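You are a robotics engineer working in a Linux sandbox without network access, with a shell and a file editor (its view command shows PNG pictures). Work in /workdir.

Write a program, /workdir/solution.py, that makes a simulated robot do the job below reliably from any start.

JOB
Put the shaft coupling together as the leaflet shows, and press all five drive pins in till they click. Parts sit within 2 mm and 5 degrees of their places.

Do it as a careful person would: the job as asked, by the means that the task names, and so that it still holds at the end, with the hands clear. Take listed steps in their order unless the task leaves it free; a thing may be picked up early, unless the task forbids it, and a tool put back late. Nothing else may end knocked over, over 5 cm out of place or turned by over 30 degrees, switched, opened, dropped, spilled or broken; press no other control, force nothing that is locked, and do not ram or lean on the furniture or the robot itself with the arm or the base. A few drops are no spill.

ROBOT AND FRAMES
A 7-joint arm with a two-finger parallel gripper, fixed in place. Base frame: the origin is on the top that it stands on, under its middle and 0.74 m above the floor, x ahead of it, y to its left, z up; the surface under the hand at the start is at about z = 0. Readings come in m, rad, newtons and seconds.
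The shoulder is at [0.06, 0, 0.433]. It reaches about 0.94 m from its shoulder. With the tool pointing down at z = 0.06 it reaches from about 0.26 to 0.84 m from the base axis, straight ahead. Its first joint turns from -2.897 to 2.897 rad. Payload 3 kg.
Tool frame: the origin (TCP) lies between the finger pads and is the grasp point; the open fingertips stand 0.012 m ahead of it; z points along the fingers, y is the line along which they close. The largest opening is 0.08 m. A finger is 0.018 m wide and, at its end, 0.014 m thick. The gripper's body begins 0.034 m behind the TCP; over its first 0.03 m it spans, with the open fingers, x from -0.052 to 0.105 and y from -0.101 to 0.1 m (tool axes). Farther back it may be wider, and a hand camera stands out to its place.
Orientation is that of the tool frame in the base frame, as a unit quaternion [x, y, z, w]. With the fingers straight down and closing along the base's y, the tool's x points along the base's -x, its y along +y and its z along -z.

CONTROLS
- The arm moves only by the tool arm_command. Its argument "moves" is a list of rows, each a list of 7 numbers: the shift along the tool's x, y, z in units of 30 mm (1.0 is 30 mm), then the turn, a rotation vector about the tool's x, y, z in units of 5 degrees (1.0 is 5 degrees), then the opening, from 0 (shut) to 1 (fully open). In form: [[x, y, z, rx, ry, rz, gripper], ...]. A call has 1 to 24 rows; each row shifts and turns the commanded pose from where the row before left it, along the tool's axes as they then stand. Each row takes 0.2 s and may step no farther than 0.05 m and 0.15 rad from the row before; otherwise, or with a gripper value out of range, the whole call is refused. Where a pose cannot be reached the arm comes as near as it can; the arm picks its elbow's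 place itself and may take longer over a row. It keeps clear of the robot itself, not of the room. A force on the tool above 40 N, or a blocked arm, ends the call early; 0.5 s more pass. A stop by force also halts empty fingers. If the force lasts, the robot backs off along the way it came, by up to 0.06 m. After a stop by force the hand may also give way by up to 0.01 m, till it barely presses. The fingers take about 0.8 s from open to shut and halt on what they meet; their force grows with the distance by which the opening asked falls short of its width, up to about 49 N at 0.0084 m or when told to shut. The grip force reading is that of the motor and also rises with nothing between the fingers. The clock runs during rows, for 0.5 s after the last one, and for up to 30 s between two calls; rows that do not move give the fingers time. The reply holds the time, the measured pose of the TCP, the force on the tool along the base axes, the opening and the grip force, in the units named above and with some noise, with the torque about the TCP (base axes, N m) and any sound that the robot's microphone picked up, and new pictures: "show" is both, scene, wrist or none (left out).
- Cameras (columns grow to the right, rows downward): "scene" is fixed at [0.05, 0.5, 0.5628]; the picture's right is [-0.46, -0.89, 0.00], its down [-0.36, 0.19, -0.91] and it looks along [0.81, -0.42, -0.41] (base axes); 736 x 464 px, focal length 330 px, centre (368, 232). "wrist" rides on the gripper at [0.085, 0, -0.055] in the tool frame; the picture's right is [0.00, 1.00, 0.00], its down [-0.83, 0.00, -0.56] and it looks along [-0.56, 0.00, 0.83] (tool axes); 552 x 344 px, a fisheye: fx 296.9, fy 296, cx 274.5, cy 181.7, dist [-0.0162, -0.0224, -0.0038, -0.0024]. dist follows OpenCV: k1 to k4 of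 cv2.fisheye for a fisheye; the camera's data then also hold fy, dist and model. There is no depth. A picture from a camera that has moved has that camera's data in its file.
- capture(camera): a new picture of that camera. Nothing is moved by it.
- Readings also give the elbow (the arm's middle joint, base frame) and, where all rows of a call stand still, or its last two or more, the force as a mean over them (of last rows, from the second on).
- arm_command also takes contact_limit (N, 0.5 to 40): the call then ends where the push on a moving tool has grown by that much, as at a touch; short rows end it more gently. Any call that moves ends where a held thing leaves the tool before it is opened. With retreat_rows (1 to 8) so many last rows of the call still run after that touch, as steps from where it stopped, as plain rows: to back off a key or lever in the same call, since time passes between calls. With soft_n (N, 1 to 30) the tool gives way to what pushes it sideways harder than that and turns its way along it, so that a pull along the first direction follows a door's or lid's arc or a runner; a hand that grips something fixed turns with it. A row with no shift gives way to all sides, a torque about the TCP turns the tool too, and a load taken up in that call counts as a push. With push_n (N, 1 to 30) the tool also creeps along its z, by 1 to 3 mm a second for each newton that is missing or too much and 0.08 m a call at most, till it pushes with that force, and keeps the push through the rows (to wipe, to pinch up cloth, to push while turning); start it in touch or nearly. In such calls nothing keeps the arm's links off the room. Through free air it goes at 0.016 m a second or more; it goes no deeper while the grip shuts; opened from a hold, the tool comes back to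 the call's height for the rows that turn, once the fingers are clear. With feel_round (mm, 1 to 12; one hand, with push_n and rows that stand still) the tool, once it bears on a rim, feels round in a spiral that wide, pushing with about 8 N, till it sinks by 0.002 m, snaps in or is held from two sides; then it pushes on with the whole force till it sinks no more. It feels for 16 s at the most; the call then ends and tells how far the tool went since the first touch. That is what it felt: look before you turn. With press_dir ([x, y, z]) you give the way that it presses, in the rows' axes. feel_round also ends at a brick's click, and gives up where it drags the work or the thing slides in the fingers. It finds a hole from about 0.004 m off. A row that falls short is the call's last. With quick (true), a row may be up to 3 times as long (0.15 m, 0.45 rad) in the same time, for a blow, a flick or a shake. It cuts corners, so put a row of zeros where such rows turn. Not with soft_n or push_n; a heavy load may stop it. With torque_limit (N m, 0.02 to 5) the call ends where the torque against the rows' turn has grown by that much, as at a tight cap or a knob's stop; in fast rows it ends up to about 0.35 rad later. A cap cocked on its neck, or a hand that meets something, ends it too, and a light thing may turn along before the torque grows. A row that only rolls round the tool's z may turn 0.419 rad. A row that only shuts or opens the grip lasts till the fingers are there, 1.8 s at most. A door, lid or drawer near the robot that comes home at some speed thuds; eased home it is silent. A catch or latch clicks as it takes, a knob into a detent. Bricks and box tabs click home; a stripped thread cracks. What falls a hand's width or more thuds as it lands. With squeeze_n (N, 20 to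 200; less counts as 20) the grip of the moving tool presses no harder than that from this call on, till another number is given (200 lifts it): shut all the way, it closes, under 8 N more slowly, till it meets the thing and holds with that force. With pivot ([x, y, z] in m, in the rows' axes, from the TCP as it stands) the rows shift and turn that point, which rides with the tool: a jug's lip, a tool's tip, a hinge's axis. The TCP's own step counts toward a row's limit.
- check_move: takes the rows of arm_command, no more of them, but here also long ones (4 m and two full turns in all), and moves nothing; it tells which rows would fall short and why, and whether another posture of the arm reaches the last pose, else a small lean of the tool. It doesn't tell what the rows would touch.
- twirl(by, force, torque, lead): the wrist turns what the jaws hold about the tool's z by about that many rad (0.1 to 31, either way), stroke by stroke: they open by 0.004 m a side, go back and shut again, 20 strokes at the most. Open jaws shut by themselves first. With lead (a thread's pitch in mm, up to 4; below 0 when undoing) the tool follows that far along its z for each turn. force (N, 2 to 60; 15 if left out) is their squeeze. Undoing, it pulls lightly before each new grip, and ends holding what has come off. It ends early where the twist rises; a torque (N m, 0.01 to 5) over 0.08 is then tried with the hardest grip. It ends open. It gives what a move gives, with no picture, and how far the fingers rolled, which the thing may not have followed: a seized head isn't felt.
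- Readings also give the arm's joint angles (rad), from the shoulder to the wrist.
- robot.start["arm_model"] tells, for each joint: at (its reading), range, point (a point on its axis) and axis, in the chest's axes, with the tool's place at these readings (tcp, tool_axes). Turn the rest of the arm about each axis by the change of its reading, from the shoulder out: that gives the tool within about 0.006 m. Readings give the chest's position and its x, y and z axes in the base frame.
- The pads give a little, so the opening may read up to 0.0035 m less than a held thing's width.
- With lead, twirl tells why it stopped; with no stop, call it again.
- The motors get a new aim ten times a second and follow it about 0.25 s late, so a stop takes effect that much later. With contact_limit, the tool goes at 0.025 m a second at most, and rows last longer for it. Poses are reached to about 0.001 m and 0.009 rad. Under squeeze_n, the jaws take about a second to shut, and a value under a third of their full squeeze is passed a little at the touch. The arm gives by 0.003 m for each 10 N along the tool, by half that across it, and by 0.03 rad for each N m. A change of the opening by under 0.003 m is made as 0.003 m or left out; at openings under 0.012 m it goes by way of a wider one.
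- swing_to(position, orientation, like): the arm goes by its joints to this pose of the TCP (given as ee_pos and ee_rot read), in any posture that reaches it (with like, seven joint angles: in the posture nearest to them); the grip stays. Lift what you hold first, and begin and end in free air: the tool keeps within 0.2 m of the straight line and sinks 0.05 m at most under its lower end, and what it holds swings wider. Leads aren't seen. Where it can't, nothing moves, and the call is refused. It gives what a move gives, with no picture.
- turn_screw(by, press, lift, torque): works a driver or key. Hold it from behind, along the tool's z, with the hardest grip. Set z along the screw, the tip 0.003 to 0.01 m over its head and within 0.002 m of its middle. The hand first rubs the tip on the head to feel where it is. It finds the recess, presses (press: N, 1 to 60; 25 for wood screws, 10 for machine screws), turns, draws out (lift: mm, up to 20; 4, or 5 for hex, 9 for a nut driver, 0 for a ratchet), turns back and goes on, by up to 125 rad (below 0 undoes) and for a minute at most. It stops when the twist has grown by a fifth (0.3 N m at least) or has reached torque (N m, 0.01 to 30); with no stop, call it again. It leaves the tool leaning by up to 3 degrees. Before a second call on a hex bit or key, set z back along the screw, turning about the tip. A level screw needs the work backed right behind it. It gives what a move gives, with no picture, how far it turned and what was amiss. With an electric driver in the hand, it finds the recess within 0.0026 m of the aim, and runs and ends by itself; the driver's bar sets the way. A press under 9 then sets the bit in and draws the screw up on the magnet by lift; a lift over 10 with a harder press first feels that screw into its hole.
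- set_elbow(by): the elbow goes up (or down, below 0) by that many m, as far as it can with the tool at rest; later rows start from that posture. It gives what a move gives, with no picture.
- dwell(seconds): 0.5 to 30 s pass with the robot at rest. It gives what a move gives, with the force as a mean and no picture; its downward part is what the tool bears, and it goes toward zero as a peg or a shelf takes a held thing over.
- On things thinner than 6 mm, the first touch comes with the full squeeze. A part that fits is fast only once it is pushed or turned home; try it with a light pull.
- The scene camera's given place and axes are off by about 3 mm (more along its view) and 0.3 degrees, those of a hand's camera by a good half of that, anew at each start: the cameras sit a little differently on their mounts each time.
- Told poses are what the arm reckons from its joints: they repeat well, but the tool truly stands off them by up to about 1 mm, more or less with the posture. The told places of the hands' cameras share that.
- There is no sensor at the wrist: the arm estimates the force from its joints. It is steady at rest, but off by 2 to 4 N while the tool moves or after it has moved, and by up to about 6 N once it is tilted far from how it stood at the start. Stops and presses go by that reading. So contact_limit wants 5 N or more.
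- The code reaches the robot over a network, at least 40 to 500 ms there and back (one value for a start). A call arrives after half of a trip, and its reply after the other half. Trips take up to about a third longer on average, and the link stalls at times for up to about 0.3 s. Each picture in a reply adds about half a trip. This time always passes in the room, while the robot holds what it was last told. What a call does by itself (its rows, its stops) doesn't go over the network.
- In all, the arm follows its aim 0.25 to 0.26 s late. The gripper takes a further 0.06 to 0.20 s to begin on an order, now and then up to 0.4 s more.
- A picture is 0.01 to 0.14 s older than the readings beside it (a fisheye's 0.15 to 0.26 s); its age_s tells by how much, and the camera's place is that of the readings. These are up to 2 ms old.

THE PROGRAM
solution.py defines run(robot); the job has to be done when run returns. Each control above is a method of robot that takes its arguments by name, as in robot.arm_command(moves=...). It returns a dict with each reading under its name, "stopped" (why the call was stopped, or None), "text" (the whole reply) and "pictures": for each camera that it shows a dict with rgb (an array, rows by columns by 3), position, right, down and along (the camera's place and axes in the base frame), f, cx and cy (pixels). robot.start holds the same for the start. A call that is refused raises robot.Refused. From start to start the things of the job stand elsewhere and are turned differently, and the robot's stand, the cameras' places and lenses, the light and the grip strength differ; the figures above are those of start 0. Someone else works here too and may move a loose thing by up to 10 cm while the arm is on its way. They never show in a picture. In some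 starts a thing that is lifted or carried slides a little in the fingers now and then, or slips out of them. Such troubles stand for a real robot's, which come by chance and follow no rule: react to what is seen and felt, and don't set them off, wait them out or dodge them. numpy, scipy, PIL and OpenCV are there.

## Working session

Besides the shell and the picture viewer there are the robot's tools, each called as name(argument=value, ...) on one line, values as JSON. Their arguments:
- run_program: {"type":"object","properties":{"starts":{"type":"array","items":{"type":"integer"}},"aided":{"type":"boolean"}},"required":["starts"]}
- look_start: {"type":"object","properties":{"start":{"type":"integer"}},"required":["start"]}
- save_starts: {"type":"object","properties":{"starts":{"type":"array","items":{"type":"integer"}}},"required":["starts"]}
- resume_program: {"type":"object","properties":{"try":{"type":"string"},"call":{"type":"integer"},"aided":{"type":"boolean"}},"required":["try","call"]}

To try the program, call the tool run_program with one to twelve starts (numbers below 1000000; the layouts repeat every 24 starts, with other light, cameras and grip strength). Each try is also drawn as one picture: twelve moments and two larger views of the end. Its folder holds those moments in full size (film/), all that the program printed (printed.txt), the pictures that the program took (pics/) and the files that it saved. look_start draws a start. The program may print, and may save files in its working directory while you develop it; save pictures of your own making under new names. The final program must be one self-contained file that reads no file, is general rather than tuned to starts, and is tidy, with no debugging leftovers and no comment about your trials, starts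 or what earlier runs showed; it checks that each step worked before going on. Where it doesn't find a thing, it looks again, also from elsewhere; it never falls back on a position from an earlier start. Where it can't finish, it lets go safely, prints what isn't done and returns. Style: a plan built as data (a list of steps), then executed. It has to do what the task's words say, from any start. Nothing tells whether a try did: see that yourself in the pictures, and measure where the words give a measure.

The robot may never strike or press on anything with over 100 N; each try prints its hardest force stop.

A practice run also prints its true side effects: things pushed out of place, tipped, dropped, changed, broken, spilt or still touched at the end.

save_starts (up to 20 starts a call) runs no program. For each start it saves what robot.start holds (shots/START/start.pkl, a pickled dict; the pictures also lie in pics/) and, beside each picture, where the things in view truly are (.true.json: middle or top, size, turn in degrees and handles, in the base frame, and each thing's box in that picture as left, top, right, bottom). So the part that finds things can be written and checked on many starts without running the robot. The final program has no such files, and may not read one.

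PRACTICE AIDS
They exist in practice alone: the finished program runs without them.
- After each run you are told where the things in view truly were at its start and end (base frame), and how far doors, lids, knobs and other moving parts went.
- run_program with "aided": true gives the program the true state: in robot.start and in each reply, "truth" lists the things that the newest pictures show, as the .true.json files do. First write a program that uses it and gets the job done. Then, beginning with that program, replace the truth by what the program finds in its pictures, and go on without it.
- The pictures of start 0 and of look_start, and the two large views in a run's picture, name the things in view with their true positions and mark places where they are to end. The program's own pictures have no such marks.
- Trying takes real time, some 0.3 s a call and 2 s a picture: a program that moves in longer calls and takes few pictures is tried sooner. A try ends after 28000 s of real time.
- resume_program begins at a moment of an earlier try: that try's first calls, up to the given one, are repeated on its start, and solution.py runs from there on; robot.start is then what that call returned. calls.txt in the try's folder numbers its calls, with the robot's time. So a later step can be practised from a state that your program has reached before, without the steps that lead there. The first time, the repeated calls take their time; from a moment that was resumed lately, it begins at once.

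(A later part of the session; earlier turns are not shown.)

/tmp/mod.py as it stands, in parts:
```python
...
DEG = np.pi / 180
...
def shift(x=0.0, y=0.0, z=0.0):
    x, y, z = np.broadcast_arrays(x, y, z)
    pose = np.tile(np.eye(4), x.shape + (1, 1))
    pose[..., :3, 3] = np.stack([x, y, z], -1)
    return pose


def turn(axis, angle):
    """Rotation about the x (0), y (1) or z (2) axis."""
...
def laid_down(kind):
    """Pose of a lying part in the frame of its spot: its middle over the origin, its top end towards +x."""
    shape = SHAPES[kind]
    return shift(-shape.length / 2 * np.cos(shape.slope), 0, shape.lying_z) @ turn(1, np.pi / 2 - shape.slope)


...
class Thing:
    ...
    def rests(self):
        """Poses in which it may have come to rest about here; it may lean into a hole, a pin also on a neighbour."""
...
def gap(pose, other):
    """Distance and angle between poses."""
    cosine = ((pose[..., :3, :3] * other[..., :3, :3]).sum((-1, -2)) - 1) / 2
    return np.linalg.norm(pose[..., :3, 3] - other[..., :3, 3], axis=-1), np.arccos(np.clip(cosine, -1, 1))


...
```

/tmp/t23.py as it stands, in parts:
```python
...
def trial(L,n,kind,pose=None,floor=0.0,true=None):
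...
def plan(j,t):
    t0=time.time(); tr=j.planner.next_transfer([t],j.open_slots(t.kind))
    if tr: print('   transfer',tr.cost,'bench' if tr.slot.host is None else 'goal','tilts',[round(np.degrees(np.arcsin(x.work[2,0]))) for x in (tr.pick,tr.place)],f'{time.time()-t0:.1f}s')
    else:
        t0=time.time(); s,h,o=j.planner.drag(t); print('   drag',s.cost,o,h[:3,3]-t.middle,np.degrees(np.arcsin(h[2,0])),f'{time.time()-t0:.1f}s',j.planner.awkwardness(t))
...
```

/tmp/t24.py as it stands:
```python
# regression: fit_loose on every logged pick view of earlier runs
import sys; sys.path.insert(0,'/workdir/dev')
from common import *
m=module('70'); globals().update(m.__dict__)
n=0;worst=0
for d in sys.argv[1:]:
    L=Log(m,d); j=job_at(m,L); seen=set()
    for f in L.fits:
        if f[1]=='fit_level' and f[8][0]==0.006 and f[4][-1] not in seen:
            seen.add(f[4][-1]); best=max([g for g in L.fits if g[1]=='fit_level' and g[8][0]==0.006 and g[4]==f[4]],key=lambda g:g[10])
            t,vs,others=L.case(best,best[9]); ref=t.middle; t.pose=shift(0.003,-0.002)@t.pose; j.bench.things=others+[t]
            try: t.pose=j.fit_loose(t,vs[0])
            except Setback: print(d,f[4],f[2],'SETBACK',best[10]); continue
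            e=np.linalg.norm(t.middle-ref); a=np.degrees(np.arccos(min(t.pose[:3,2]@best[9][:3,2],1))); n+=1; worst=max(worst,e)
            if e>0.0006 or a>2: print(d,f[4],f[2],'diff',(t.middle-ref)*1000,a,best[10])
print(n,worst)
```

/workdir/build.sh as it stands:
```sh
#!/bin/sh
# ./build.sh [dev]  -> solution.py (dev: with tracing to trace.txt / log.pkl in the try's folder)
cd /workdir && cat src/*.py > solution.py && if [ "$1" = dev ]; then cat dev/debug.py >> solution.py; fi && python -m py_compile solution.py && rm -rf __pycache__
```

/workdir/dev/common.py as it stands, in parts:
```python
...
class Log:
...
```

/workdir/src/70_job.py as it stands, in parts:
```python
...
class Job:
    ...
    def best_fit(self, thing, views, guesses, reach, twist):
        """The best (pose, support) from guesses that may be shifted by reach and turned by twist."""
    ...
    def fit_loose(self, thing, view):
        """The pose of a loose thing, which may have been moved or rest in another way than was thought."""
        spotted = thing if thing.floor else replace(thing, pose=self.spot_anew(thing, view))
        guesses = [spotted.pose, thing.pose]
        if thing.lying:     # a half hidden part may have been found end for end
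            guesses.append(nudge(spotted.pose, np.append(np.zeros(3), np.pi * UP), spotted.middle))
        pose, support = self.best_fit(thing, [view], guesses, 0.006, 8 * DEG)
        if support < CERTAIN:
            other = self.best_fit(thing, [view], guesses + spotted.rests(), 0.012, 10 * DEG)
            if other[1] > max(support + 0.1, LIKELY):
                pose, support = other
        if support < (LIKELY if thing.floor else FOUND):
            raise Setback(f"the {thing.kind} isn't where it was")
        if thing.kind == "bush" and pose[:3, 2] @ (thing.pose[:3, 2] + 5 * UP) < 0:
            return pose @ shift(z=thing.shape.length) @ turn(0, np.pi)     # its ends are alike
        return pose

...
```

View /workdir/pics/a.png

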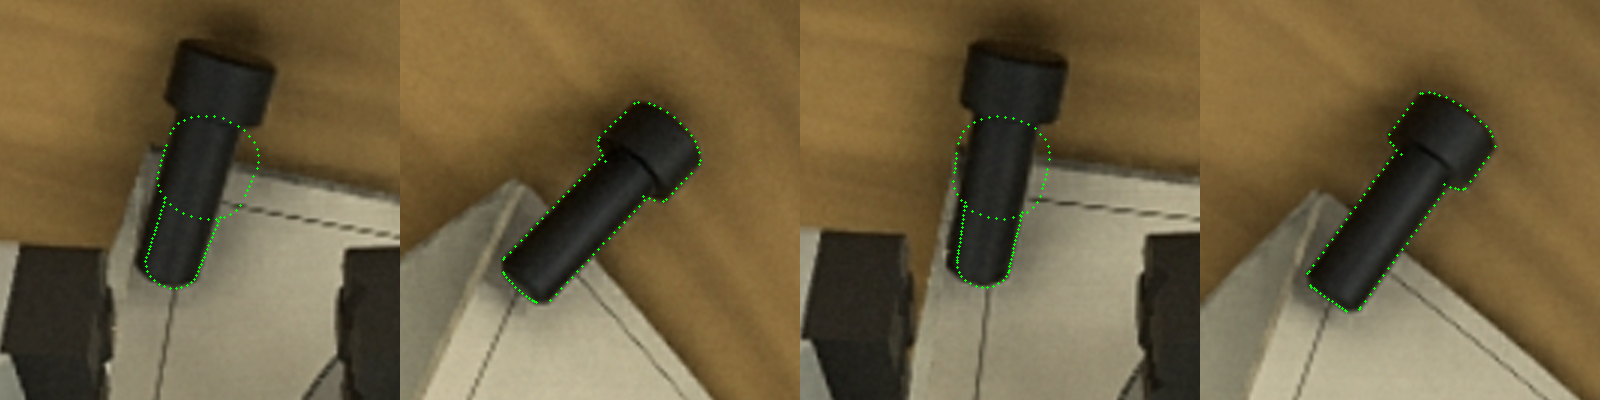

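```bash
cd /workdir && python - <<'E'
p='src/70_job.py'; s=open(p).read()
old='''            other = self.best_fit(thing, [view], guesses + spotted.rests(), 0.012, 10 * DEG)
'''
new='''            elsewhere = np.linalg.norm(spotted.middle - thing.middle) > 0.006
            other = self.best_fit(thing, [view], guesses + spotted.rests() + thing.rests() * elsewhere, 0.012, 10 * DEG)
'''
assert old in s
s=s.replace(old,new).replace("thing.rests() * elsewhere","thing.rests() * elsewhere")
s=s.replace("elsewhere = np.linalg.norm(spotted.middle - thing.middle) > 0.006\n            other = self.best_fit(thing, [view], guesses + spotted.rests() + thing.rests() * elsewhere, 0.012, 10 * DEG)",
"guesses += spotted.rests() + (thing.rests() if gap(spotted.pose, thing.pose)[0] > 0.006 else [])\n            other = self.best_fit(thing, [view], guesses, 0.012, 10 * DEG)")
open(p,'w').write(s)
E
cat > /tmp/t25.py <<'E'
exec(open('/tmp/t23.py').read().split("L=Log(m,'023_start30')")[0])
L=Log(m,'025_start35')
for n in (175,176,211,212):
    r=trial(L,n,'pin',shift(.4658,.0973)@turn(2,np.pi)@laid_down('pin'),0,[.476,.095,.018])
    try: plan(*r)
    except Setback as e: print('   ',e)
E
export OMP_NUM_THREADS=1; python /tmp/t25.py
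```

```text
175 pin [0.6, 0.68] err [ 22.64   6.45 -10.33] axis [-0.99 -0.07  0.1 ] 7.7s
    no way to get hold of the pin
176 pin [0.7, 0.99] err [-1.62  1.07 -0.17] axis [-0.86  0.03 -0.52] 7.1s
   transfer 2.723245325829537 bench tilts [-7, 28] 3.3s
211 pin [0.63, 0.61] err [ 24.18   4.29 -10.32] axis [-0.99 -0.07  0.1 ] 8.6s
    no way to get hold of the pin
212 pin [0.75, 0.99] err [-1.16  1.28 -0.54] axis [-0.88  0.   -0.47] 7.5s
   transfer 2.6487527230537813 bench tilts [-8, 26] 2.3s
```

```bash
cd /workdir && python - <<'E'
p='src/70_job.py'; s=open(p).read()
s=s.replace("guesses += spotted.rests() + (thing.rests() if gap(spotted.pose, thing.pose)[0] > 0.006 else [])\n            other = self.best_fit(thing, [view], guesses, 0.012, 10 * DEG)",
"other = self.best_fit(thing, [view], guesses + spotted.rests(), 0.012, 10 * DEG)")
open(p,'w').write(s)
E
diff -r src dev/src_025; export OMP_NUM_THREADS=1; (python /tmp/t24.py 021_start48 021_start51 021_start52 021_start54 021_start55 021_start58 > /tmp/r1.txt 2>&1 &) ; python /tmp/t24.py 021_start62 021_start63 021_start43 021_start69 021_start71 021_start61; sleep 5; cat /tmp/r1.txt; awk 'length>120{print FILENAME": "FNR}' src/*.py; grep -h -c "ANY REST" runs/025*/trace.txt
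```

```text
diff -r src/10_shapes.py dev/src_025/10_shapes.py
171,174d170
<     def leaning(self):
<         return self.lying and abs(self.pose[2, 2] - np.sin(self.shape.slope)) > 0.1
< 
<     @property
183,184c179,180
<         """Poses in which it may have come to rest about here; it may lean into a hole, a pin also on a neighbour."""
<         here, rise = shift(*self.middle[:2], self.floor), -0.012 if self.floor else 0.020
---
>         """Poses in which it may have come to rest about here; on top of something it may lean into a hole."""
>         here = shift(*self.middle[:2], self.floor)
186,187c182,183
<         leans = np.array([0, -25, 25] if self.floor or self.kind == "pin" else [0]) * DEG
<         lying = [here @ spot(0, 0, yaw, rise * abs(lean)) @ turn(1, lean) @ laid_down(self.kind)
---
>         leans = np.array([0, -25, 25] if self.floor else [0]) * DEG
>         lying = [here @ spot(0, 0, yaw, -0.012 * abs(lean)) @ turn(1, lean) @ laid_down(self.kind)
diff -r src/70_job.py dev/src_025/70_job.py
195c195
<             sink, lean = (0.003, 8 * DEG) if thing.floor or trial.leaning else (0.0005, 0.0)
---
>             sink, lean = (0.003, 8 * DEG) if thing.floor else (0.0005, 0.0)
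578c578
< ATTEMPTS = 9
---
> ATTEMPTS = 6
103 0.00015051307789511602
1
4
8
0
0
4
```

```bash
cd /workdir && cat /tmp/r1.txt; ./build.sh && wc -l solution.py && tail -32 solution.py && grep -n -i -E "truth|open\(|pickle|debug|TODO|trial[s ]|start [0-9]" solution.py | head; python - <<'E'
import ast,collections,re
src=open('/workdir/solution.py').read(); t=ast.parse(src)
defs=[n.name for n in ast.walk(t) if isinstance(n,(ast.FunctionDef,ast.ClassDef))]
for n in t.body:
    if isinstance(n,ast.Assign):
        for x in ast.walk(n.targets[0]):
            if isinstance(x,ast.Name): defs.append(x.id)
for d in defs:
    if len(re.findall(r'\b'+d+r'\b',src))<2: print('unused',d)
E
md5sum solution.py
```

```text
104 0.0002448372543165144
1906 solution.py
    *[Step(f"put bush {n} into a pocket", Job.seat, ("bush", n)) for n in range(1, 6)],
    Step("put the plug into the bore", Job.seat, ("plug", 1)),
    Step("put the alloy half on, keyway over keyway", Job.seat, ("alloy", 1)),
    *[step for n in range(1, 6) for step in (Step(f"set pin {n} into its hole", Job.seat, ("pin", n)),
                                             Step(f"press pin {n} till it clicks", Job.press, (n,)))],
    Step("move clear", Job.move_clear),
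]
ATTEMPTS = 9


def carry_out(job, step):
    for attempt in range(ATTEMPTS):
        try:
            if attempt:
                job.recover()
            step.action(job, *step.arguments)
            return True
        except Setback as setback:
            print(f"{step.words}: {setback}")
    return False


def run(robot):
    job = Job(robot)
    for index, step in enumerate(PLAN):
        if not carry_out(job, step):
            with suppress(Setback):
                job.let_go()
                job.arm.glide(shift(z=0.08) @ job.arm.tool)
            print("Not done: " + "; ".join(step.words for step in PLAN[index:]))
            return
    print("The coupling is assembled and all five pins have clicked.")
417:    trial = Thing(thing.kind, thing.pose, thing.slot)
unused run
d2b7671a22e06251693cd4d49d6db175  solution.py
```

run_program(starts=[72,73,74,75,76,77,78,79,80,81,82,83])

```text
start 72: the program ran to its end; ended at 1010 s after 560 calls; force stops 0; side effects: none; picture: runs/026_start72/film.png
truly, at the start (base frame, m): steel coupling half middle [0.753, 0.28, 0.023], turned 139.0 degrees; centring plug middle [0.27, -0.181, 0.02], turned 89.0 degrees; alloy coupling half middle [0.312, 0.0, 0.019], turned -111.0 degrees; buffer bush middle [0.377, 0.093, 0.01], turned -165.0 degrees; buffer bush middle [0.705, 0.443, 0.01], turned 36.0 degrees; buffer bush middle [0.503, 0.343, 0.01], turned -159.0 degrees; buffer bush middle [0.749, 0.121, 0.01], turned 23.0 degrees; buffer bush middle [0.668, 0.185, 0.01], turned 114.0 degrees; drive pin middle [0.757, 0.055, 0.008], turned -41.0 degrees; drive pin middle [0.435, 0.027, 0.008], turned 176.0 degrees; drive pin middle [0.538, -0.159, 0.008], turned -60.0 degrees; drive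 pin middle [0.506, -0.062, 0.008], turned -65.0 degrees; drive pin middle [0.482, -0.222, 0.008], turned 24.0 degrees; pin block middle [0.502, -0.127, 0.013], turned -134.0 degrees; rust guard aerosol can middle [0.439, -0.509, 0.095], turned -155.0 degrees; shaft coupling leaflet middle [0.803, -0.084, 0.133], turned -136.0 degrees
truly, at the end (base frame, m): steel coupling half middle [0.752, 0.281, 0.023], turned 137.0 degrees; centring plug middle [0.752, 0.282, 0.048], turned 13.0 degrees; alloy coupling half middle [0.752, 0.281, 0.069], turned 137.0 degrees; drive pin middle [0.769, 0.318, 0.052], turned -42.0 degrees; drive pin middle [0.792, 0.276, 0.052], turned -13.0 degrees; drive pin middle [0.76, 0.242, 0.052], turned -72.0 degrees; drive pin middle [0.717, 0.262, 0.052], turned -121.0 degrees; drive pin middle [0.723, 0.309, 0.052], turned 146.0 degrees; shaft coupling leaflet middle [0.803, -0.084, 0.133], turned -136.0 degrees; paint marker middle [1.122, 0.219, 0.007], turned -160.0 degrees
The coupling is assembled and all five pins have clicked.

start 73: the program ran to its end; ended at 882 s after 477 calls; force stops 0; side effects: none; picture: runs/026_start73/film.png
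truly, at the start (base frame, m): steel coupling half middle [0.627, 0.287, 0.023], turned -78.0 degrees; centring plug middle [0.364, -0.087, 0.02], turned 69.0 degrees; alloy coupling half middle [0.193, -0.052, 0.019], turned 45.0 degrees; buffer bush middle [0.688, 0.176, 0.01], turned -50.0 degrees; buffer bush middle [0.561, -0.034, 0.01], turned -79.0 degrees; buffer bush middle [0.498, 0.059, 0.01], turned -42.0 degrees; buffer bush middle [0.294, 0.033, 0.01], turned -100.0 degrees; buffer bush middle [0.437, 0.002, 0.01], turned -66.0 degrees; drive pin middle [0.67, 0.034, 0.008], turned -7.0 degrees; drive pin middle [0.492, -0.221, 0.008], turned 26.0 degrees; drive pin middle [0.405, -0.276, 0.008], turned -32.0 degrees; drive pin middle [0.268, -0.004, 0.008], turned -158.0 degrees; drive pin middle [0.548, -0.091, 0.008], turned 62.0 degrees; pin block middle [0.382, -0.226, 0.013], turned -135.0 degrees; shaft coupling leaflet middle [0.692, -0.197, 0.133], turned -135.0 degrees
truly, at the end (base frame, m): steel coupling half middle [0.627, 0.287, 0.023], turned -78.0 degrees; centring plug middle [0.627, 0.287, 0.048], turned 121.0 degrees; alloy coupling half middle [0.627, 0.287, 0.069], turned -77.0 degrees; drive pin middle [0.643, 0.323, 0.052], turned -76.0 degrees; drive pin middle [0.636, 0.248, 0.052], turned -100.0 degrees; drive pin middle [0.593, 0.266, 0.052], turned -139.0 degrees; drive pin middle [0.667, 0.283, 0.052], turned -52.0 degrees; drive pin middle [0.597, 0.313, 0.052], turned 133.0 degrees
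The coupling is assembled and all five pins have clicked.

start 74: the program ran to its end; ended at 826 s after 467 calls; force stops 0; side effects: none; picture: runs/026_start74/film.png
truly, at the start (base frame, m): steel coupling half middle [0.587, 0.093, 0.023], turned 136.0 degrees; centring plug middle [0.404, -0.007, 0.02], turned -150.0 degrees; alloy coupling half middle [0.219, -0.06, 0.019], turned 131.0 degrees; buffer bush middle [0.701, 0.275, 0.01], turned -171.0 degrees; buffer bush middle [0.491, -0.027, 0.01], turned -52.0 degrees; buffer bush middle [0.442, 0.384, 0.01], turned 54.0 degrees; buffer bush middle [0.437, 0.248, 0.01], turned 75.0 degrees; buffer bush middle [0.493, 0.061, 0.01], turned -180.0 degrees; drive pin middle [0.706, 0.125, 0.008], turned 134.0 degrees; drive pin middle [0.422, 0.093, 0.008], turned 69.0 degrees; drive pin middle [0.385, -0.081, 0.008], turned 139.0 degrees; drive pin middle [0.381, 0.059, 0.008], turned 48.0 degrees; drive pin middle [0.455, -0.278, 0.008], turned 22.0 degrees; pin block middle [0.417, -0.191, 0.013], turned -135.0 degrees; shaft coupling leaflet middle [0.728, -0.134, 0.133], turned -135.0 degrees
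truly, at the end (base frame, m): steel coupling half middle [0.586, 0.094, 0.023], turned 137.0 degrees; centring plug middle [0.586, 0.094, 0.048], turned -122.0 degrees; alloy coupling half middle [0.587, 0.094, 0.069], turned 137.0 degrees; drive pin middle [0.594, 0.055, 0.052], turned -74.0 degrees; drive pin middle [0.557, 0.121, 0.052], turned 136.0 degrees; drive pin middle [0.551, 0.075, 0.052], turned -147.0 degrees; drive pin middle [0.603, 0.13, 0.052], turned 35.0 degrees; drive pin middle [0.626, 0.089, 0.052], turned -115.0 degrees; shaft coupling leaflet middle [0.728, -0.134, 0.133], turned -135.0 degrees; pin block middle [0.417, -0.191, 0.013], turned -135.0 degrees
set pin 1 into its hole: the arm was stopped: the held thing left the tool; the commanded pose is now the measured one
The coupling is assembled and all five pins have clicked.

start 75: the program ran to its end; ended at 1473 s after 634 calls; force stops 0; side effects: none; picture: runs/026_start75/film.png
truly, at the start (base frame, m): steel coupling half middle [0.349, 0.47, 0.023], turned -84.0 degrees; centring plug middle [0.233, 0.547, 0.02], turned 5.0 degrees; alloy coupling half middle [0.25, 0.154, 0.019], turned 10.0 degrees; buffer bush middle [0.424, 0.608, 0.01], turned 114.0 degrees; buffer bush middle [0.488, 0.667, 0.01], turned -107.0 degrees; buffer bush middle [0.4, 0.748, 0.01], turned -10.0 degrees; buffer bush middle [0.232, 0.619, 0.01], turned 138.0 degrees; buffer bush middle [0.228, 0.7, 0.01], turned 62.0 degrees; drive pin middle [0.461, 0.556, 0.008], turned 35.0 degrees; drive pin middle [0.497, 0.112, 0.008], turned -68.0 degrees; drive pin middle [0.313, 0.289, 0.008], turned 169.0 degrees; drive pin middle [0.478, 0.054, 0.008], turned 74.0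 degrees; drive pin middle [0.304, 0.244, 0.008], turned -69.0 degrees; pin block middle [0.421, 0.178, 0.013], turned -84.0 degrees; shaft coupling leaflet middle [0.636, 0.42, 0.133], turned -90.0 degrees
truly, at the end (base frame, m): steel coupling half middle [0.349, 0.471, 0.023], turned -84.0 degrees; centring plug middle [0.349, 0.47, 0.048], turned -27.0 degrees; alloy coupling half middle [0.349, 0.471, 0.069], turned -84.0 degrees; drive pin middle [0.353, 0.431, 0.052], turned -73.0 degrees; drive pin middle [0.388, 0.462, 0.052], turned -104.0 degrees; drive pin middle [0.312, 0.455, 0.052], turned -134.0 degrees; drive pin middle [0.369, 0.505, 0.052], turned 34.0 degrees; drive pin middle [0.322, 0.501, 0.052], turned 94.0 degrees; shaft coupling leaflet middle [0.636, 0.42, 0.133], turned -90.0 degrees; pin block middle [0.421, 0.178, 0.013], turned -84.0 degrees
put the plug into the bore: the arm was stopped: the held thing left the tool; the commanded pose is now the measured one
set pin 3 into its hole: the arm was stopped: stopped in row 3: the held thing left the tool; the commanded pose is now the measured one
set pin 4 into its hole: the arm was stopped: the held thing left the tool; the commanded pose is now the measured one
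set pin 5 into its hole: the arm was stopped: stopped in row 3: the held thing left the tool; the commanded pose is now the measured one
The coupling is assembled and all five pins have clicked.

start 76: the program ran to its end; ended at 1026 s after 565 calls; force stops 0; side effects: none; picture: runs/026_start76/film.png
truly, at the start (base frame, m): steel coupling half middle [0.413, 0.374, 0.023], turned -176.0 degrees; centring plug middle [0.308, 0.285, 0.02], turned -137.0 degrees; alloy coupling half middle [0.213, 0.036, 0.019], turned -103.0 degrees; buffer bush middle [0.157, 0.51, 0.01], turned 176.0 degrees; buffer bush middle [0.458, 0.624, 0.01], turned -133.0 degrees; buffer bush middle [0.235, 0.33, 0.01], turned -87.0 degrees; buffer bush middle [0.323, 0.525, 0.01], turned -27.0 degrees; buffer bush middle [0.335, 0.654, 0.01], turned -167.0 degrees; drive pin middle [0.263, 0.158, 0.008], turned -39.0 degrees; drive pin middle [0.303, 0.437, 0.008], turned 24.0 degrees; drive pin middle [0.195, 0.257, 0.008], turned -114.0 degrees; drive pin middle [0.527, 0.038, 0.008], turned -14.0 degrees; drive pin middle [0.367, 0.04, 0.008], turned -103.0 degrees
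truly, at the end (base frame, m): steel coupling half middle [0.413, 0.374, 0.023], turned -175.0 degrees; centring plug middle [0.414, 0.374, 0.048], turned -133.0 degrees; alloy coupling half middle [0.414, 0.374, 0.069], turned -175.0 degrees; drive pin middle [0.398, 0.411, 0.052], turned 83.0 degrees; drive pin middle [0.374, 0.371, 0.052], turned -155.0 degrees; drive pin middle [0.448, 0.353, 0.052], turned -43.0 degrees; drive pin middle [0.405, 0.335, 0.052], turned -74.0 degrees; drive pin middle [0.444, 0.4, 0.052], turned 47.0 degrees; shaft coupling leaflet middle [0.611, 0.335, 0.133], turned -94.0 degrees; pin block middle [0.43, 0.11, 0.013], turned -90.0 degrees
put bush 3 into a pocket: the bush isn't between the fingers
set pin 3 into its hole: the arm was stopped: stopped in row 2: the held thing left the tool; the commanded pose is now the measured one
set pin 4 into its hole: the arm was stopped: the held thing left the tool; the commanded pose is now the measured one
The coupling is assembled and all five pins have clicked.

start 77: the program ran to its end; ended at 1017 s after 524 calls; force stops 0; side effects: none; picture: runs/026_start77/film.png
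truly, at the start (base frame, m): steel coupling half middle [0.313, 0.407, 0.023], turned 146.0 degrees; centring plug middle [0.18, 0.4, 0.02], turned 142.0 degrees; alloy coupling half middle [0.237, 0.228, 0.019], turned 9.0 degrees; buffer bush middle [0.265, 0.737, 0.01], turned 38.0 degrees; buffer bush middle [0.392, 0.542, 0.01], turned 124.0 degrees; buffer bush middle [0.152, 0.63, 0.01], turned 162.0 degrees; buffer bush middle [0.391, 0.59, 0.01], turned -3.0 degrees; buffer bush middle [0.247, 0.674, 0.01], turned -34.0 degrees; drive pin middle [0.267, 0.532, 0.008], turned -134.0 degrees; drive pin middle [0.198, 0.498, 0.008], turned 121.0 degrees; drive pin middle [0.451, 0.362, 0.008], turned 131.0 degrees; drive pin middle [0.335, 0.192, 0.008], turned 36.0 degrees; drive pin middle [0.433, 0.06, 0.008], turned -118.0 degrees; shaft coupling leaflet middle [0.579, 0.4, 0.133], turned -90.0 degrees; pin block middle [0.38, 0.16, 0.013], turned -90.0 degrees
truly, at the end (base frame, m): steel coupling half middle [0.313, 0.407, 0.023], turned 146.0 degrees; centring plug middle [0.313, 0.407, 0.048], turned 139.0 degrees; alloy coupling half middle [0.313, 0.407, 0.069], turned 146.0 degrees; drive pin middle [0.281, 0.383, 0.052], turned 40.0 degrees; drive pin middle [0.28, 0.43, 0.052], turned 105.0 degrees; drive pin middle [0.326, 0.37, 0.052], turned -65.0 degrees; drive pin middle [0.353, 0.408, 0.052], turned 4.0 degrees; drive pin middle [0.324, 0.446, 0.052], turned 113.0 degrees; shaft coupling leaflet middle [0.579, 0.4, 0.133], turned -90.0 degrees; pin block middle [0.38, 0.16, 0.013], turned -90.0 degrees
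set pin 5 into its hole: the arm was stopped: stopped in row 4: the held thing left the tool; the commanded pose is now the measured one
The coupling is assembled and all five pins have clicked.

start 78: the program ran to its end; ended at 903 s after 488 calls; force stops 0; side effects: none; picture: runs/026_start78/film.png
truly, at the start (base frame, m): steel coupling half middle [0.683, 0.176, 0.023], turned -77.0 degrees; centring plug middle [0.494, 0.061, 0.02], turned 67.0 degrees; alloy coupling half middle [0.325, -0.093, 0.019], turned -133.0 degrees; buffer bush middle [0.457, 0.012, 0.01], turned -171.0 degrees; buffer bush middle [0.765, 0.291, 0.01], turned 101.0 degrees; buffer bush middle [0.571, 0.111, 0.01], turned -48.0 degrees; buffer bush middle [0.547, 0.276, 0.01], turned -147.0 degrees; drive pin middle [0.457, 0.082, 0.008], turned 30.0 degrees; drive pin middle [0.412, 0.052, 0.008], turned 7.0 degrees; drive pin middle [0.541, 0.014, 0.008], turned -107.0 degrees; drive pin middle [0.251, -0.209, 0.008], turned -146.0 degrees; drive pin middle [0.342, -0.295, 0.008], turned 116.0 degrees; pin block middle [0.453, -0.155, 0.013], turned -135.0 degrees; shaft coupling leaflet middle [0.714, -0.152, 0.133], turned -131.0 degrees
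truly, at the end (base frame, m): steel coupling half middle [0.683, 0.177, 0.023], turned -76.0 degrees; centring plug middle [0.683, 0.177, 0.048], turned 90.0 degrees; alloy coupling half middle [0.683, 0.177, 0.069], turned -76.0 degrees; drive pin middle [0.698, 0.214, 0.052], turned -95.0 degrees; drive pin middle [0.692, 0.138, 0.052], turned -107.0 degrees; drive pin middle [0.723, 0.174, 0.052], turned -18.0 degrees; drive pin middle [0.652, 0.202, 0.052], turned 156.0 degrees; drive pin middle [0.649, 0.156, 0.052], turned -116.0 degrees; shaft coupling leaflet middle [0.714, -0.152, 0.133], turned -131.0 degrees
set pin 2 into its hole: the arm was stopped: the held thing left the tool; the commanded pose is now the measured one
The coupling is assembled and all five pins have clicked.

start 79: the program ran to its end; ended at 1045 s after 585 calls; force stops 1, the hardest at 40 N; side effects: none; picture: runs/026_start79/film.png
truly, at the start (base frame, m): steel coupling half middle [0.468, 0.255, 0.023], turned 141.0 degrees; centring plug middle [0.536, 0.047, 0.02], turned 30.0 degrees; alloy coupling half middle [0.269, -0.098, 0.019], turned -83.0 degrees; buffer bush middle [0.624, 0.162, 0.01], turned 177.0 degrees; buffer bush middle [0.737, 0.385, 0.01], turned 54.0 degrees; buffer bush middle [0.702, 0.235, 0.01], turned 22.0 degrees; buffer bush middle [0.79, 0.237, 0.01], turned 81.0 degrees; buffer bush middle [0.7, 0.141, 0.01], turned -85.0 degrees; drive pin middle [0.477, -0.054, 0.008], turned 33.0 degrees; drive pin middle [0.333, -0.21, 0.008], turned -144.0 degrees; drive pin middle [0.532, -0.164, 0.008], turned 67.0 degrees; drive pin middle [0.386, 0.067, 0.008], turned -144.0 degrees; drive pin middle [0.476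, -0.237, 0.008], turned -56.0 degrees
truly, at the end (base frame, m): steel coupling half middle [0.469, 0.255, 0.023], turned 142.0 degrees; centring plug middle [0.469, 0.255, 0.048], turned 64.0 degrees; alloy coupling half middle [0.469, 0.255, 0.069], turned 142.0 degrees; drive pin middle [0.509, 0.253, 0.052], turned -70.0 degrees; drive pin middle [0.437, 0.279, 0.052], turned 85.0 degrees; drive pin middle [0.482, 0.292, 0.052], turned 44.0 degrees; drive pin middle [0.435, 0.232, 0.052], turned -119.0 degrees; drive pin middle [0.48, 0.216, 0.052], turned 165.0 degrees; pin block middle [0.488, -0.12, 0.013], turned -135.0 degrees
set pin 4 into its hole: the arm was stopped: the held thing left the tool; the commanded pose is now the measured one
set pin 4 into its hole: the arm was stopped: stopped in row 4: the held thing left the tool; the commanded pose is now the measured one
The coupling is assembled and all five pins have clicked.

start 80: the program ran to its end; ended at 938 s after 483 calls; force stops 0; side effects: none; picture: runs/026_start80/film.png
truly, at the start (base frame, m): steel coupling half middle [0.201, 0.47, 0.023], turned -35.0 degrees; centring plug middle [0.343, 0.221, 0.02], turned 69.0 degrees; alloy coupling half middle [0.219, 0.12, 0.019], turned 148.0 degrees; buffer bush middle [0.458, 0.66, 0.01], turned -29.0 degrees; buffer bush middle [0.436, 0.565, 0.01], turned 42.0 degrees; buffer bush middle [0.307, 0.641, 0.01], turned -96.0 degrees; buffer bush middle [0.342, 0.398, 0.01], turned -71.0 degrees; buffer bush middle [0.488, 0.566, 0.01], turned -110.0 degrees; drive pin middle [0.21, 0.356, 0.008], turned -75.0 degrees; drive pin middle [0.379, 0.581, 0.008], turned 159.0 degrees; drive pin middle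 [0.427, 0.462, 0.008], turned 28.0 degrees; drive pin middle [0.499, 0.262, 0.008], turned 72.0 degrees; drive pin middle [0.384, 0.024, 0.008], turned -43.0 degrees; shaft coupling leaflet middle [0.629, 0.45, 0.133], turned -90.0 degrees; pin block middle [0.43, 0.21, 0.013], turned -90.0 degrees
truly, at the end (base frame, m): steel coupling half middle [0.201, 0.47, 0.023], turned -34.0 degrees; centring plug middle [0.201, 0.47, 0.048], turned 109.0 degrees; alloy coupling half middle [0.201, 0.47, 0.069], turned -34.0 degrees; drive pin middle [0.234, 0.447, 0.052], turned -4.0 degrees; drive pin middle [0.161, 0.469, 0.052], turned -145.0 degrees; drive pin middle [0.19, 0.432, 0.052], turned -72.0 degrees; drive pin middle [0.233, 0.494, 0.052], turned 24.0 degrees; drive pin middle [0.187, 0.508, 0.052], turned 80.0 degrees; pin block middle [0.43, 0.21, 0.013], turned -90.0 degrees
The coupling is assembled and all five pins have clicked.

start 81: the program ran to its end; ended at 1172 s after 598 calls; force stops 1, the hardest at 40 N; side effects: none; picture: runs/026_start81/film.png
truly, at the start (base frame, m): steel coupling half middle [0.474, 0.268, 0.023], turned 86.0 degrees; centring plug middle [0.605, 0.179, 0.02], turned -47.0 degrees; alloy coupling half middle [0.868, 0.127, 0.019], turned -114.0 degrees; buffer bush middle [0.411, 0.377, 0.01], turned -46.0 degrees; buffer bush middle [0.209, 0.212, 0.01], turned 22.0 degrees; buffer bush middle [0.305, -0.018, 0.01], turned 77.0 degrees; buffer bush middle [0.213, 0.335, 0.01], turned -97.0 degrees; buffer bush middle [0.277, 0.133, 0.01], turned -153.0 degrees; drive pin middle [0.488, 0.131, 0.008], turned -140.0 degrees; drive pin middle [0.723, 0.188, 0.008], turned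 -38.0 degrees; drive pin middle [0.627, 0.384, 0.008], turned 84.0 degrees; drive pin middle [0.621, 0.305, 0.008], turned -70.0 degrees; drive pin middle [0.747, 0.267, 0.008], turned 47.0 degrees
truly, at the end (base frame, m): steel coupling half middle [0.474, 0.268, 0.023], turned 86.0 degrees; centring plug middle [0.474, 0.268, 0.048], turned -22.0 degrees; alloy coupling half middle [0.474, 0.268, 0.069], turned 86.0 degrees; drive pin middle [0.477, 0.308, 0.052], turned 67.0 degrees; drive pin middle [0.448, 0.237, 0.052], turned -103.0 degrees; drive pin middle [0.513, 0.277, 0.052], turned 160.0 degrees; drive pin middle [0.495, 0.234, 0.052], turned -57.0 degrees; drive pin middle [0.437, 0.283, 0.052], turned 157.0 degrees; shaft coupling leaflet middle [0.469, 0.517, 0.133], turned -1.0 degrees; pin block middle [0.762, 0.345, 0.013], turned 3.0 degrees
put bush 3 into a pocket: the arm was stopped: stopped in row 4: the held thing left the tool; the commanded pose is now the measured one
set pin 1 into its hole: the arm was stopped: stopped in row 2: the force on the tool changed by as much as was asked; the commanded pose now lies on the row's line, as far along as the tool got
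set pin 5 into its hole: the arm was stopped: the held thing left the tool; the commanded pose is now the measured one
The coupling is assembled and all five pins have clicked.

start 82: the program ran to its end; ended at 1244 s after 647 calls; force stops 0; side effects: none; picture: runs/026_start82/film.png
truly, at the start (base frame, m): steel coupling half middle [0.254, 0.378, 0.023], turned -98.0 degrees; centring plug middle [0.095, 0.382, 0.02], turned -109.0 degrees; alloy coupling half middle [0.243, 0.077, 0.019], turned -9.0 degrees; buffer bush middle [0.393, 0.715, 0.01], turned -163.0 degrees; buffer bush middle [0.318, 0.612, 0.01], turned -132.0 degrees; buffer bush middle [0.283, 0.727, 0.01], turned 85.0 degrees; buffer bush middle [0.163, 0.655, 0.01], turned -84.0 degrees; buffer bush middle [0.054, 0.597, 0.01], turned 144.0 degrees; drive pin middle [0.395, 0.556, 0.008], turned -74.0 degrees; drive pin middle [0.456, 0.326, 0.008], turned -29.0 degrees; drive pin middle [0.473, 0.184, 0.008], turned -102.0 degrees; drive pin middle [0.414, 0.377, 0.008], turned 167.0 degrees; drive pin middle [0.437, 0.077, 0.008], turned -10.0 degrees
truly, at the end (base frame, m): steel coupling half middle [0.254, 0.378, 0.023], turned -98.0 degrees; centring plug middle [0.254, 0.378, 0.048], turned -135.0 degrees; alloy coupling half middle [0.254, 0.378, 0.069], turned -98.0 degrees; drive pin middle [0.215, 0.371, 0.052], turned -153.0 degrees; drive pin middle [0.249, 0.338, 0.052], turned -74.0 degrees; drive pin middle [0.235, 0.413, 0.052], turned 104.0 degrees; drive pin middle [0.281, 0.407, 0.052], turned 112.0 degrees; drive pin middle [0.29, 0.361, 0.052], turned -1.0 degrees; pin block middle [0.38, 0.21, 0.013], turned -90.0 degrees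; shaft coupling leaflet middle [0.579, 0.45, 0.133], turned -90.0 degrees
set pin 4 into its hole: the arm was stopped: the held thing left the tool; the commanded pose is now the measured one
set pin 4 into its hole: the arm was stopped: the held thing left the tool; the commanded pose is now the measured one
The coupling is assembled and all five pins have clicked.

start 83: the program ran to its end; ended at 1381 s after 594 calls; force stops 1, the hardest at 40 N; side effects: none; picture: runs/026_start83/film.png
truly, at the start (base frame, m): steel coupling half middle [0.179, 0.431, 0.023], turned 89.0 degrees; centring plug middle [0.316, 0.288, 0.02], turned -56.0 degrees; alloy coupling half middle [0.232, 0.115, 0.019], turned 38.0 degrees; buffer bush middle [0.31, 0.459, 0.01], turned -143.0 degrees; buffer bush middle [0.365, 0.374, 0.01], turned -75.0 degrees; buffer bush middle [0.295, 0.61, 0.01], turned -106.0 degrees; buffer bush middle [0.4, 0.27, 0.01], turned 174.0 degrees; buffer bush middle [0.185, 0.653, 0.01], turned -139.0 degrees; drive pin middle [0.419, 0.452, 0.008], turned 150.0 degrees; drive pin middle [0.349, -0.083, 0.008], turned -19.0 degrees; drive pin middle [0.137, 0.272, 0.008], turned -177.0 degrees; drive pin middle [0.446, 0.356, 0.008], turned 34.0 degrees; drive pin middle [0.47, -0.056, 0.008], turned 54.0 degrees
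truly, at the end (base frame, m): steel coupling half middle [0.179, 0.431, 0.023], turned 89.0 degrees; centring plug middle [0.179, 0.431, 0.048], turned -43.0 degrees; alloy coupling half middle [0.179, 0.431, 0.069], turned 89.0 degrees; drive pin middle [0.141, 0.444, 0.052], turned 31.0 degrees; drive pin middle [0.217, 0.443, 0.052], turned 9.0 degrees; drive pin middle [0.179, 0.471, 0.052], turned -13.0 degrees; drive pin middle [0.155, 0.399, 0.052], turned 70.0 degrees; drive pin middle [0.202, 0.398, 0.052], turned -42.0 degrees; shaft coupling leaflet middle [0.579, 0.3, 0.133], turned -90.0 degrees
set pin 2 into its hole: the arm was stopped: stopped in row 4: the held thing left the tool; the commanded pose is now the measured one
set pin 2 into its hole: the arm was stopped: the held thing left the tool; the commanded pose is now the measured one
set pin 2 into its hole: the arm was stopped: the held thing left the tool; the commanded pose is now the measured one
set pin 5 into its hole: the pin isn't where it was
The coupling is assembled and all five pins have clicked.
```

```bash
cd /workdir; ls runs/026_start81; head -5 runs/026_start81/calls.txt | cut -c1-250; grep -h -B3 -A1 "left the tool" runs/026_start75/calls.txt | cut -c1-220 | head -30
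```

```text
calls.txt
film
film.png
pics
printed.txt
solution.py
1 0.8 s arm_command
2 2.7 s swing_to
3 5.3 s swing_to
4 6.9 s arm_command
5 9.2 s swing_to
```

View /workdir/runs/026_start81/film.png

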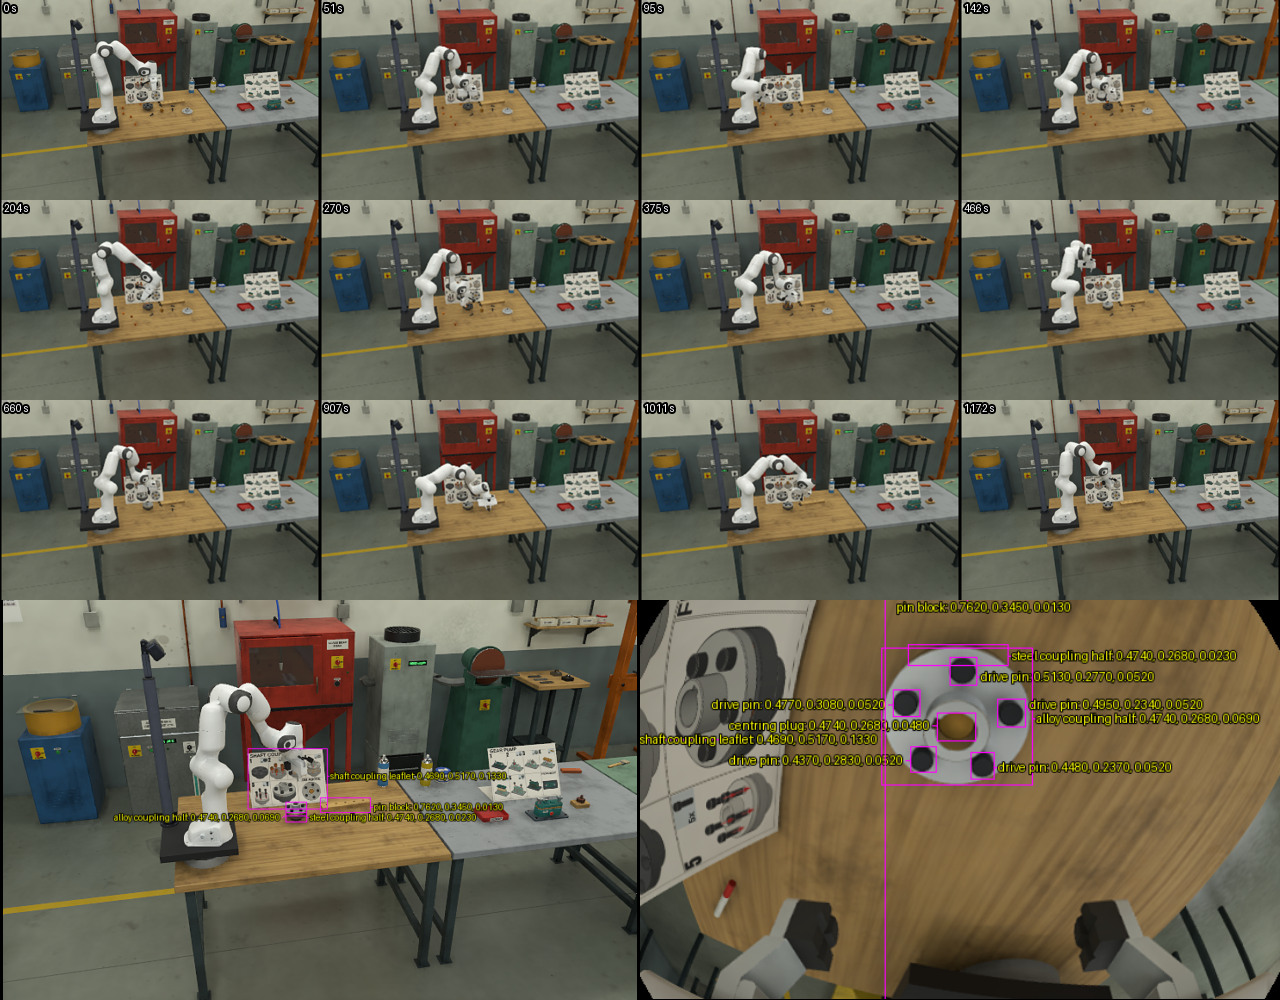

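```bash
cd /workdir && cat > /tmp/slips.py <<'E'
import glob,re,collections
tot=collections.Counter(); sl=collections.Counter()
for d in sorted(glob.glob('runs/0[12]*')):
    if int(d[5:8])<13: continue
    try: L=open(d+'/trace.txt').read().split('\n')
    except: continue
    key=None; n=0; s=0; out=[]
    for i,l in enumerate(L):
        l=re.sub(' +',' ',l)
        if 'PLAN' in l:
            w=l.split(); kind=w[3] if w[2].startswith('w') else w[2]
            m=re.search(r'tilts (-?\d+),(-?\d+)',l)
            key=(kind, w[2] if kind=='pin' else '', ('45' if m and int(m.group(1))>=35 else 'other') if kind=='pin' else ''); t0=l.split()[0]; picked=False
        if 'pick True' in l: tot[key]+=1; picked=True; n+=1
        if 'STOP' in l and 'left the tool' in l or ('SETBACK' in l and "between the fingers" in l):
            if not picked: tot[key]+=1; n+=1
            sl[key]+=1; s+=1; out.append(f"   {key} picked={picked} {l[:170]}"); picked=True
    print(d[5:],n,s)
    for o in out: print(o)
for k in tot: print(k,tot[k],sl[k])
E
python /tmp/slips.py | cut -c1-230 | grep -v -E " 0$" | head -70; grep -h "left the tool" runs/021*/trace.txt | head -3 | cut -c1-250
```

```text
013_start33 20 2
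   ('pin', 'w18', '45') picked=True [473] swing_to STOP the held thing left the tool [] F [-0.3, -0.7, -0.6] at [552.9 147.6 101.4]
   ('pin', 'w18', '45') picked=False [679] arm_command STOP stopped in row 3: the held thing left the tool [] F [0.2, 0.3, -4.8] at [502.1 48.8 62.5]
013_start37 18 2
   ('pin', 'w18', '45') picked=True [701] swing_to STOP the held thing left the tool [] F [-0.6, 0.2, -0.1] at [ 68.4 534.3 75.4]
   ('pin', 'w18', '45') picked=True [1118] swing_to STOP the held thing left the tool ['heard: thud'] F [-1.5, 0.3, 0.5] at [541.1 -17.8 288.8]
013_start43 20 2
   ('bush', '', '') picked=True [207] swing_to STOP the held thing left the tool ['heard: thud'] F [2.6, 0.6, -1.6] at [737.9 296. 115.4]
   ('pin', 'w18', 'other') picked=True [877] swing_to STOP the held thing left the tool ['heard: thud'] F [-2.8, 4.0, -5.2] at [578.8 405.4 152.6]
013_start44 18 1
   ('pin', 'w18', '45') picked=True [478] swing_to STOP the held thing left the tool ['heard: thud'] F [1.6, -0.5, -1.3] at [ 49.2 519.3 192.7]
013_start46 18 1
   ('pin', 'w18', '45') picked=True [627] swing_to STOP the held thing left the tool [] F [2.3, 0.2, -1.5] at [462.4 258. 159.3]
013_start47 22 3
   ('pin', 'w18', '45') picked=True [387] swing_to STOP the held thing left the tool [] F [-0.1, 2.7, -0.9] at [207.2 565.5 92.4]
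   ('pin', 'w18', '45') picked=True [606] swing_to STOP the held thing left the tool [] F [2.0, 0.5, -1.8] at [222. 465.7 107.1]
   ('pin', 'w18', 'other') picked=True [757] swing_to STOP the held thing left the tool [] F [2.4, 0.4, -2.9] at [ 74.2 546. 72.9]
021_start43 18 2
   ('pin', 'w12', 'other') picked=True [533] swing_to STOP the held thing left the tool ['heard: thud'] F [0.4, 1.1, -1.7] at [556.2 337.9 85.4]
   ('pin', 'w18', 'other') picked=False [798] arm_command STOP stopped in row 4: the held thing left the tool [] F [1.3, -0.3, -3.6] at [614.1 113.5 69.1]
021_start48 18 1
   ('pin', 'w18', '45') picked=False [422] arm_command STOP stopped in row 4: the held thing left the tool [] F [0.3, 0.1, -1.3] at [450.5 -12.4 58. ]
021_start51 18 1
   ('alloy', '', '') picked=False [308] arm_command STOP stopped in row 3: the held thing left the tool [] F [-0.5, -1.8, -0.1] at [274.9 175.7 81. ]
021_start52 17 1
   ('pin', 'w18', '45') picked=False [604] arm_command STOP stopped in row 2: the held thing left the tool [] F [-1.8, -1.0, -0.6] at [211. 256.7 32.9]
021_start55 16 1
   ('bush', '', '') picked=True [152] swing_to STOP the held thing left the tool [] F [-2.1, 1.3, 0.3] at [583.8 252. 110.8]
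021_start58 17 1
   ('pin', 'w12', 'other') picked=True [842] arm_command STOP stopped in row 3: the held thing left the tool [] F [0.5, -0.7, 0.0] at [460.7 -80.9 41.5]
021_start63 18 1
   ('bush', '', '') picked=False [169] !! SETBACK in pick the bush isn't between the fingers
021_start69 16 2
   ('bush', '', '') picked=False [111] !! SETBACK in pick the bush isn't between the fingers
   ('pin', 'w43', 'other') picked=False [656] !! SETBACK in pick the pin isn't between the fingers
021_start71 21 3
   ('pin', 'w18', '45') picked=False [459] arm_command STOP stopped in row 1: the held thing left the tool [] F [-2.4, 1.7, -1.1] at [ 71.7 584.3 32.8]
   ('pin', 'w18', 'other') picked=False [683] arm_command STOP stopped in row 3: the held thing left the tool [] F [-0.1, -0.6, -2.0] at [289.9 464.6 72. ]
   ('pin', 'w12', 'other') picked=False [1193] arm_command STOP stopped in row 1: the held thing left the tool [] F [0.3, -0.1, -0.6] at [432.5 226.9 30.3]
024_start30 32 3
   ('pin', 'w18', '45') picked=True [1483] swing_to STOP the held thing left the tool [] F [0.2, -0.1, 2.0] at [600.2 58.3 138.8]
   ('pin', 'w18', '45') picked=True [2336] swing_to STOP the held thing left the tool ['heard: thud'] F [-2.6, 0.1, 0.0] at [564.7 287.3 124.4]
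   ('pin', 'w18', '45') picked=True [2435] swing_to STOP the held thing left the tool [] F [-0.5, -0.6, 0.2] at [641.9 312.8 108.4]
025_start33 11 1
   ('plug', '', '') picked=False [597] arm_command STOP stopped in row 4: the held thing left the tool [] F [-0.7, -0.6, -2.9] at [335.1 209. 90.5]
025_start35 27 2
   ('pin', 'w18', 'other') picked=True [1085] swing_to STOP the held thing left the tool [] F [-24.3, 1.2, 4.0] at [139.8 547.1 116.4]
   ('pin', 'w18', '45') picked=False [1260] arm_command STOP stopped in row 2: the held thing left the tool [] F [-0.2, -2.1, 2.2] at [-13.8 636.8 32.7]
025_start44 15 1
   ('plug', '', '') picked=False [1397] arm_command STOP stopped in row 4: the held thing left the tool [] F [2.0, -1.6, -0.4] at [130.2 596.8 60.7]
('bush', '', '') 222 4
('plug', '', '') 55 2
('alloy', '', '') 42 1
('pin', 'w18', '45') 179 15
('pin', 'w18', 'other') 59 5
('pin', 'w43', 'other') 38 1
('pin', 'w12', 'other') 25 3
[533]     swing_to STOP the held thing left the tool ['heard: thud'] F [0.4, 1.1, -1.7] at [556.2 337.9  85.4]
[798]     arm_command STOP stopped in row 4: the held thing left the tool [] F [1.3, -0.3, -3.6] at [614.1 113.5  69.1]
[798] !! SETBACK in pick the arm was stopped: stopped in row 4: the held thing left the tool; the commanded pose is now the measured one
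```

```bash
cd /workdir && cat > /tmp/slid.py <<'E'
import glob,re,collections,numpy as np
R=collections.defaultdict(list)
for d in sorted(glob.glob('runs/0[12]*')):
    if int(d[5:8])<13: continue
    try: L=open(d+'/trace.txt').read().split('\n')
    except: continue
    g=[re.sub(' +',' ',l) for l in L if 'measure_grip' in l and 'sup' in l and 'SETBACK' not in l]
    for a,b in zip(g[::2],g[1::2]):
        def P(l):
            v=[np.array(x.split(),float) for x in re.findall(r'\[([-\d. e+]+)\]',l)[1:]]
            return float(l.split('sup ')[1][:4]),v
        (sa,va),(sb,vb)=P(a),P(b); kind=a.split()[2]
        v=vb if sb>sa+.25 else va
        R[kind].append((d[5:],a.split()[0],sa,sb,v))
for k,r in R.items():
    print(k,len(r))
    for x in r:
        v=x[4]
        if np.linalg.norm(v[0])>2.0 or np.linalg.norm(v[1])>4 or (len(v)>2 and np.linalg.norm(v[2])>2.2): print('  ',x[:4],*v)
E
python /tmp/slid.py | cut -c1-170 | head -70
```

```text
bush 187
   ('021_start61', '[135]', 1.0, 1.0) [-0.21  0.17 -1.29] [ 0.    0.13 -0.  ] [1.91 0.67 0.89]
   ('023_start30', '[475]', 1.0, 1.0) [ 0.72 -0.46  2.63] [-0.    0.03  0.  ] [-0.21 -0.16  1.25]
   ('023_start30', '[1014]', 0.33, 1.0) [-4.61  0.22 -0.46] [-0.    1.74  0.  ] [-0.88 -0.11  1.21]
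   ('024_start30', '[720]', 0.98, 1.0) [0.68 0.04 3.22] [-0.    0.06  0.  ] [-0.52 -0.15  1.87]
   ('025_start44', '[114]', 1.0, 1.0) [ 0.04  0.35 -0.39] [-0.   0.2  0. ] [ 2.2  -0.25  0.55]
plug 38
   ('025_start44', '[718]', 0.65, 0.6) [ 1.61 -1.95  0.94] [ 0.    0.32 -0.  ] [-0.2   0.82  0.46]
alloy 36
   ('013_start35', '[319]', 0.88, 0.88) [-0.47  1.15 -1.6 ] [-0.   -0.08 -0.03] [-0.42  0.85 -0.28]
   ('021_start43', '[402]', 0.29, 0.86) [ 0.57 -0.    4.67] [-0.11  1.72  5.34] [-0.3   0.33  0.8 ]
   ('021_start62', '[319]', 0.74, 0.76) [-2.33 -0.69  4.14] [-0.   -1.12 -1.16] [ 0.99 -0.34  0.47]
   ('024_start30', '[1409]', 0.77, 0.82) [-3.18  0.71  3.62] [ 0.01 -1.95 -0.99] [-0.06  1.45  0.23]
   ('024_start36', '[968]', 0.62, 0.77) [-1.66  0.91 -3.72] [ 0.02 -0.45  0.33] [-2.82 -0.12 -3.87]
   ('024_start36', '[1006]', 0.63, 0.79) [ 0.21 -0.03 -0.03] [-0.01 -0.48 -0.29] [-2.81  0.31 -2.94]
   ('024_start45', '[1028]', 0.82, 0.81) [-1.95 -0.28  1.07] [ 0.01 -0.4  -0.79] [0.18 2.25 0.16]
pin 171
   ('013_start47', '[523]', 0.86, 0.86) [ 0.34 -0.51  0.6 ] [0.   0.62 0.  ] [-1.24 -0.72  2.18]
   ('013_start47', '[1094]', 0.88, 0.9) [-0.68 -0.57  0.42] [ 0.   -1.24 -0.  ] [-1.91  0.63  1.22]
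   ('021_start48', '[546]', 0.55, 0.58) [0.41 0.55 1.38] [-0.   -1.17 -0.  ] [ 1.36 -0.16  2.79]
   ('021_start63', '[489]', 0.82, 0.87) [0.42 0.62 0.42] [ 0.    0.46 -0.  ] [-0.89 -2.11  0.73]
   ('021_start71', '[1121]', 0.74, 0.68) [0.61 0.82 2.07] [-0.   -0.81  0.  ] [-0.69 -0.98  0.21]
   ('024_start36', '[1822]', 0.79, 0.91) [-0.88  0.22 -0.99] [ 0.  -0.5 -0. ] [-0.36  3.66  1.21]
```

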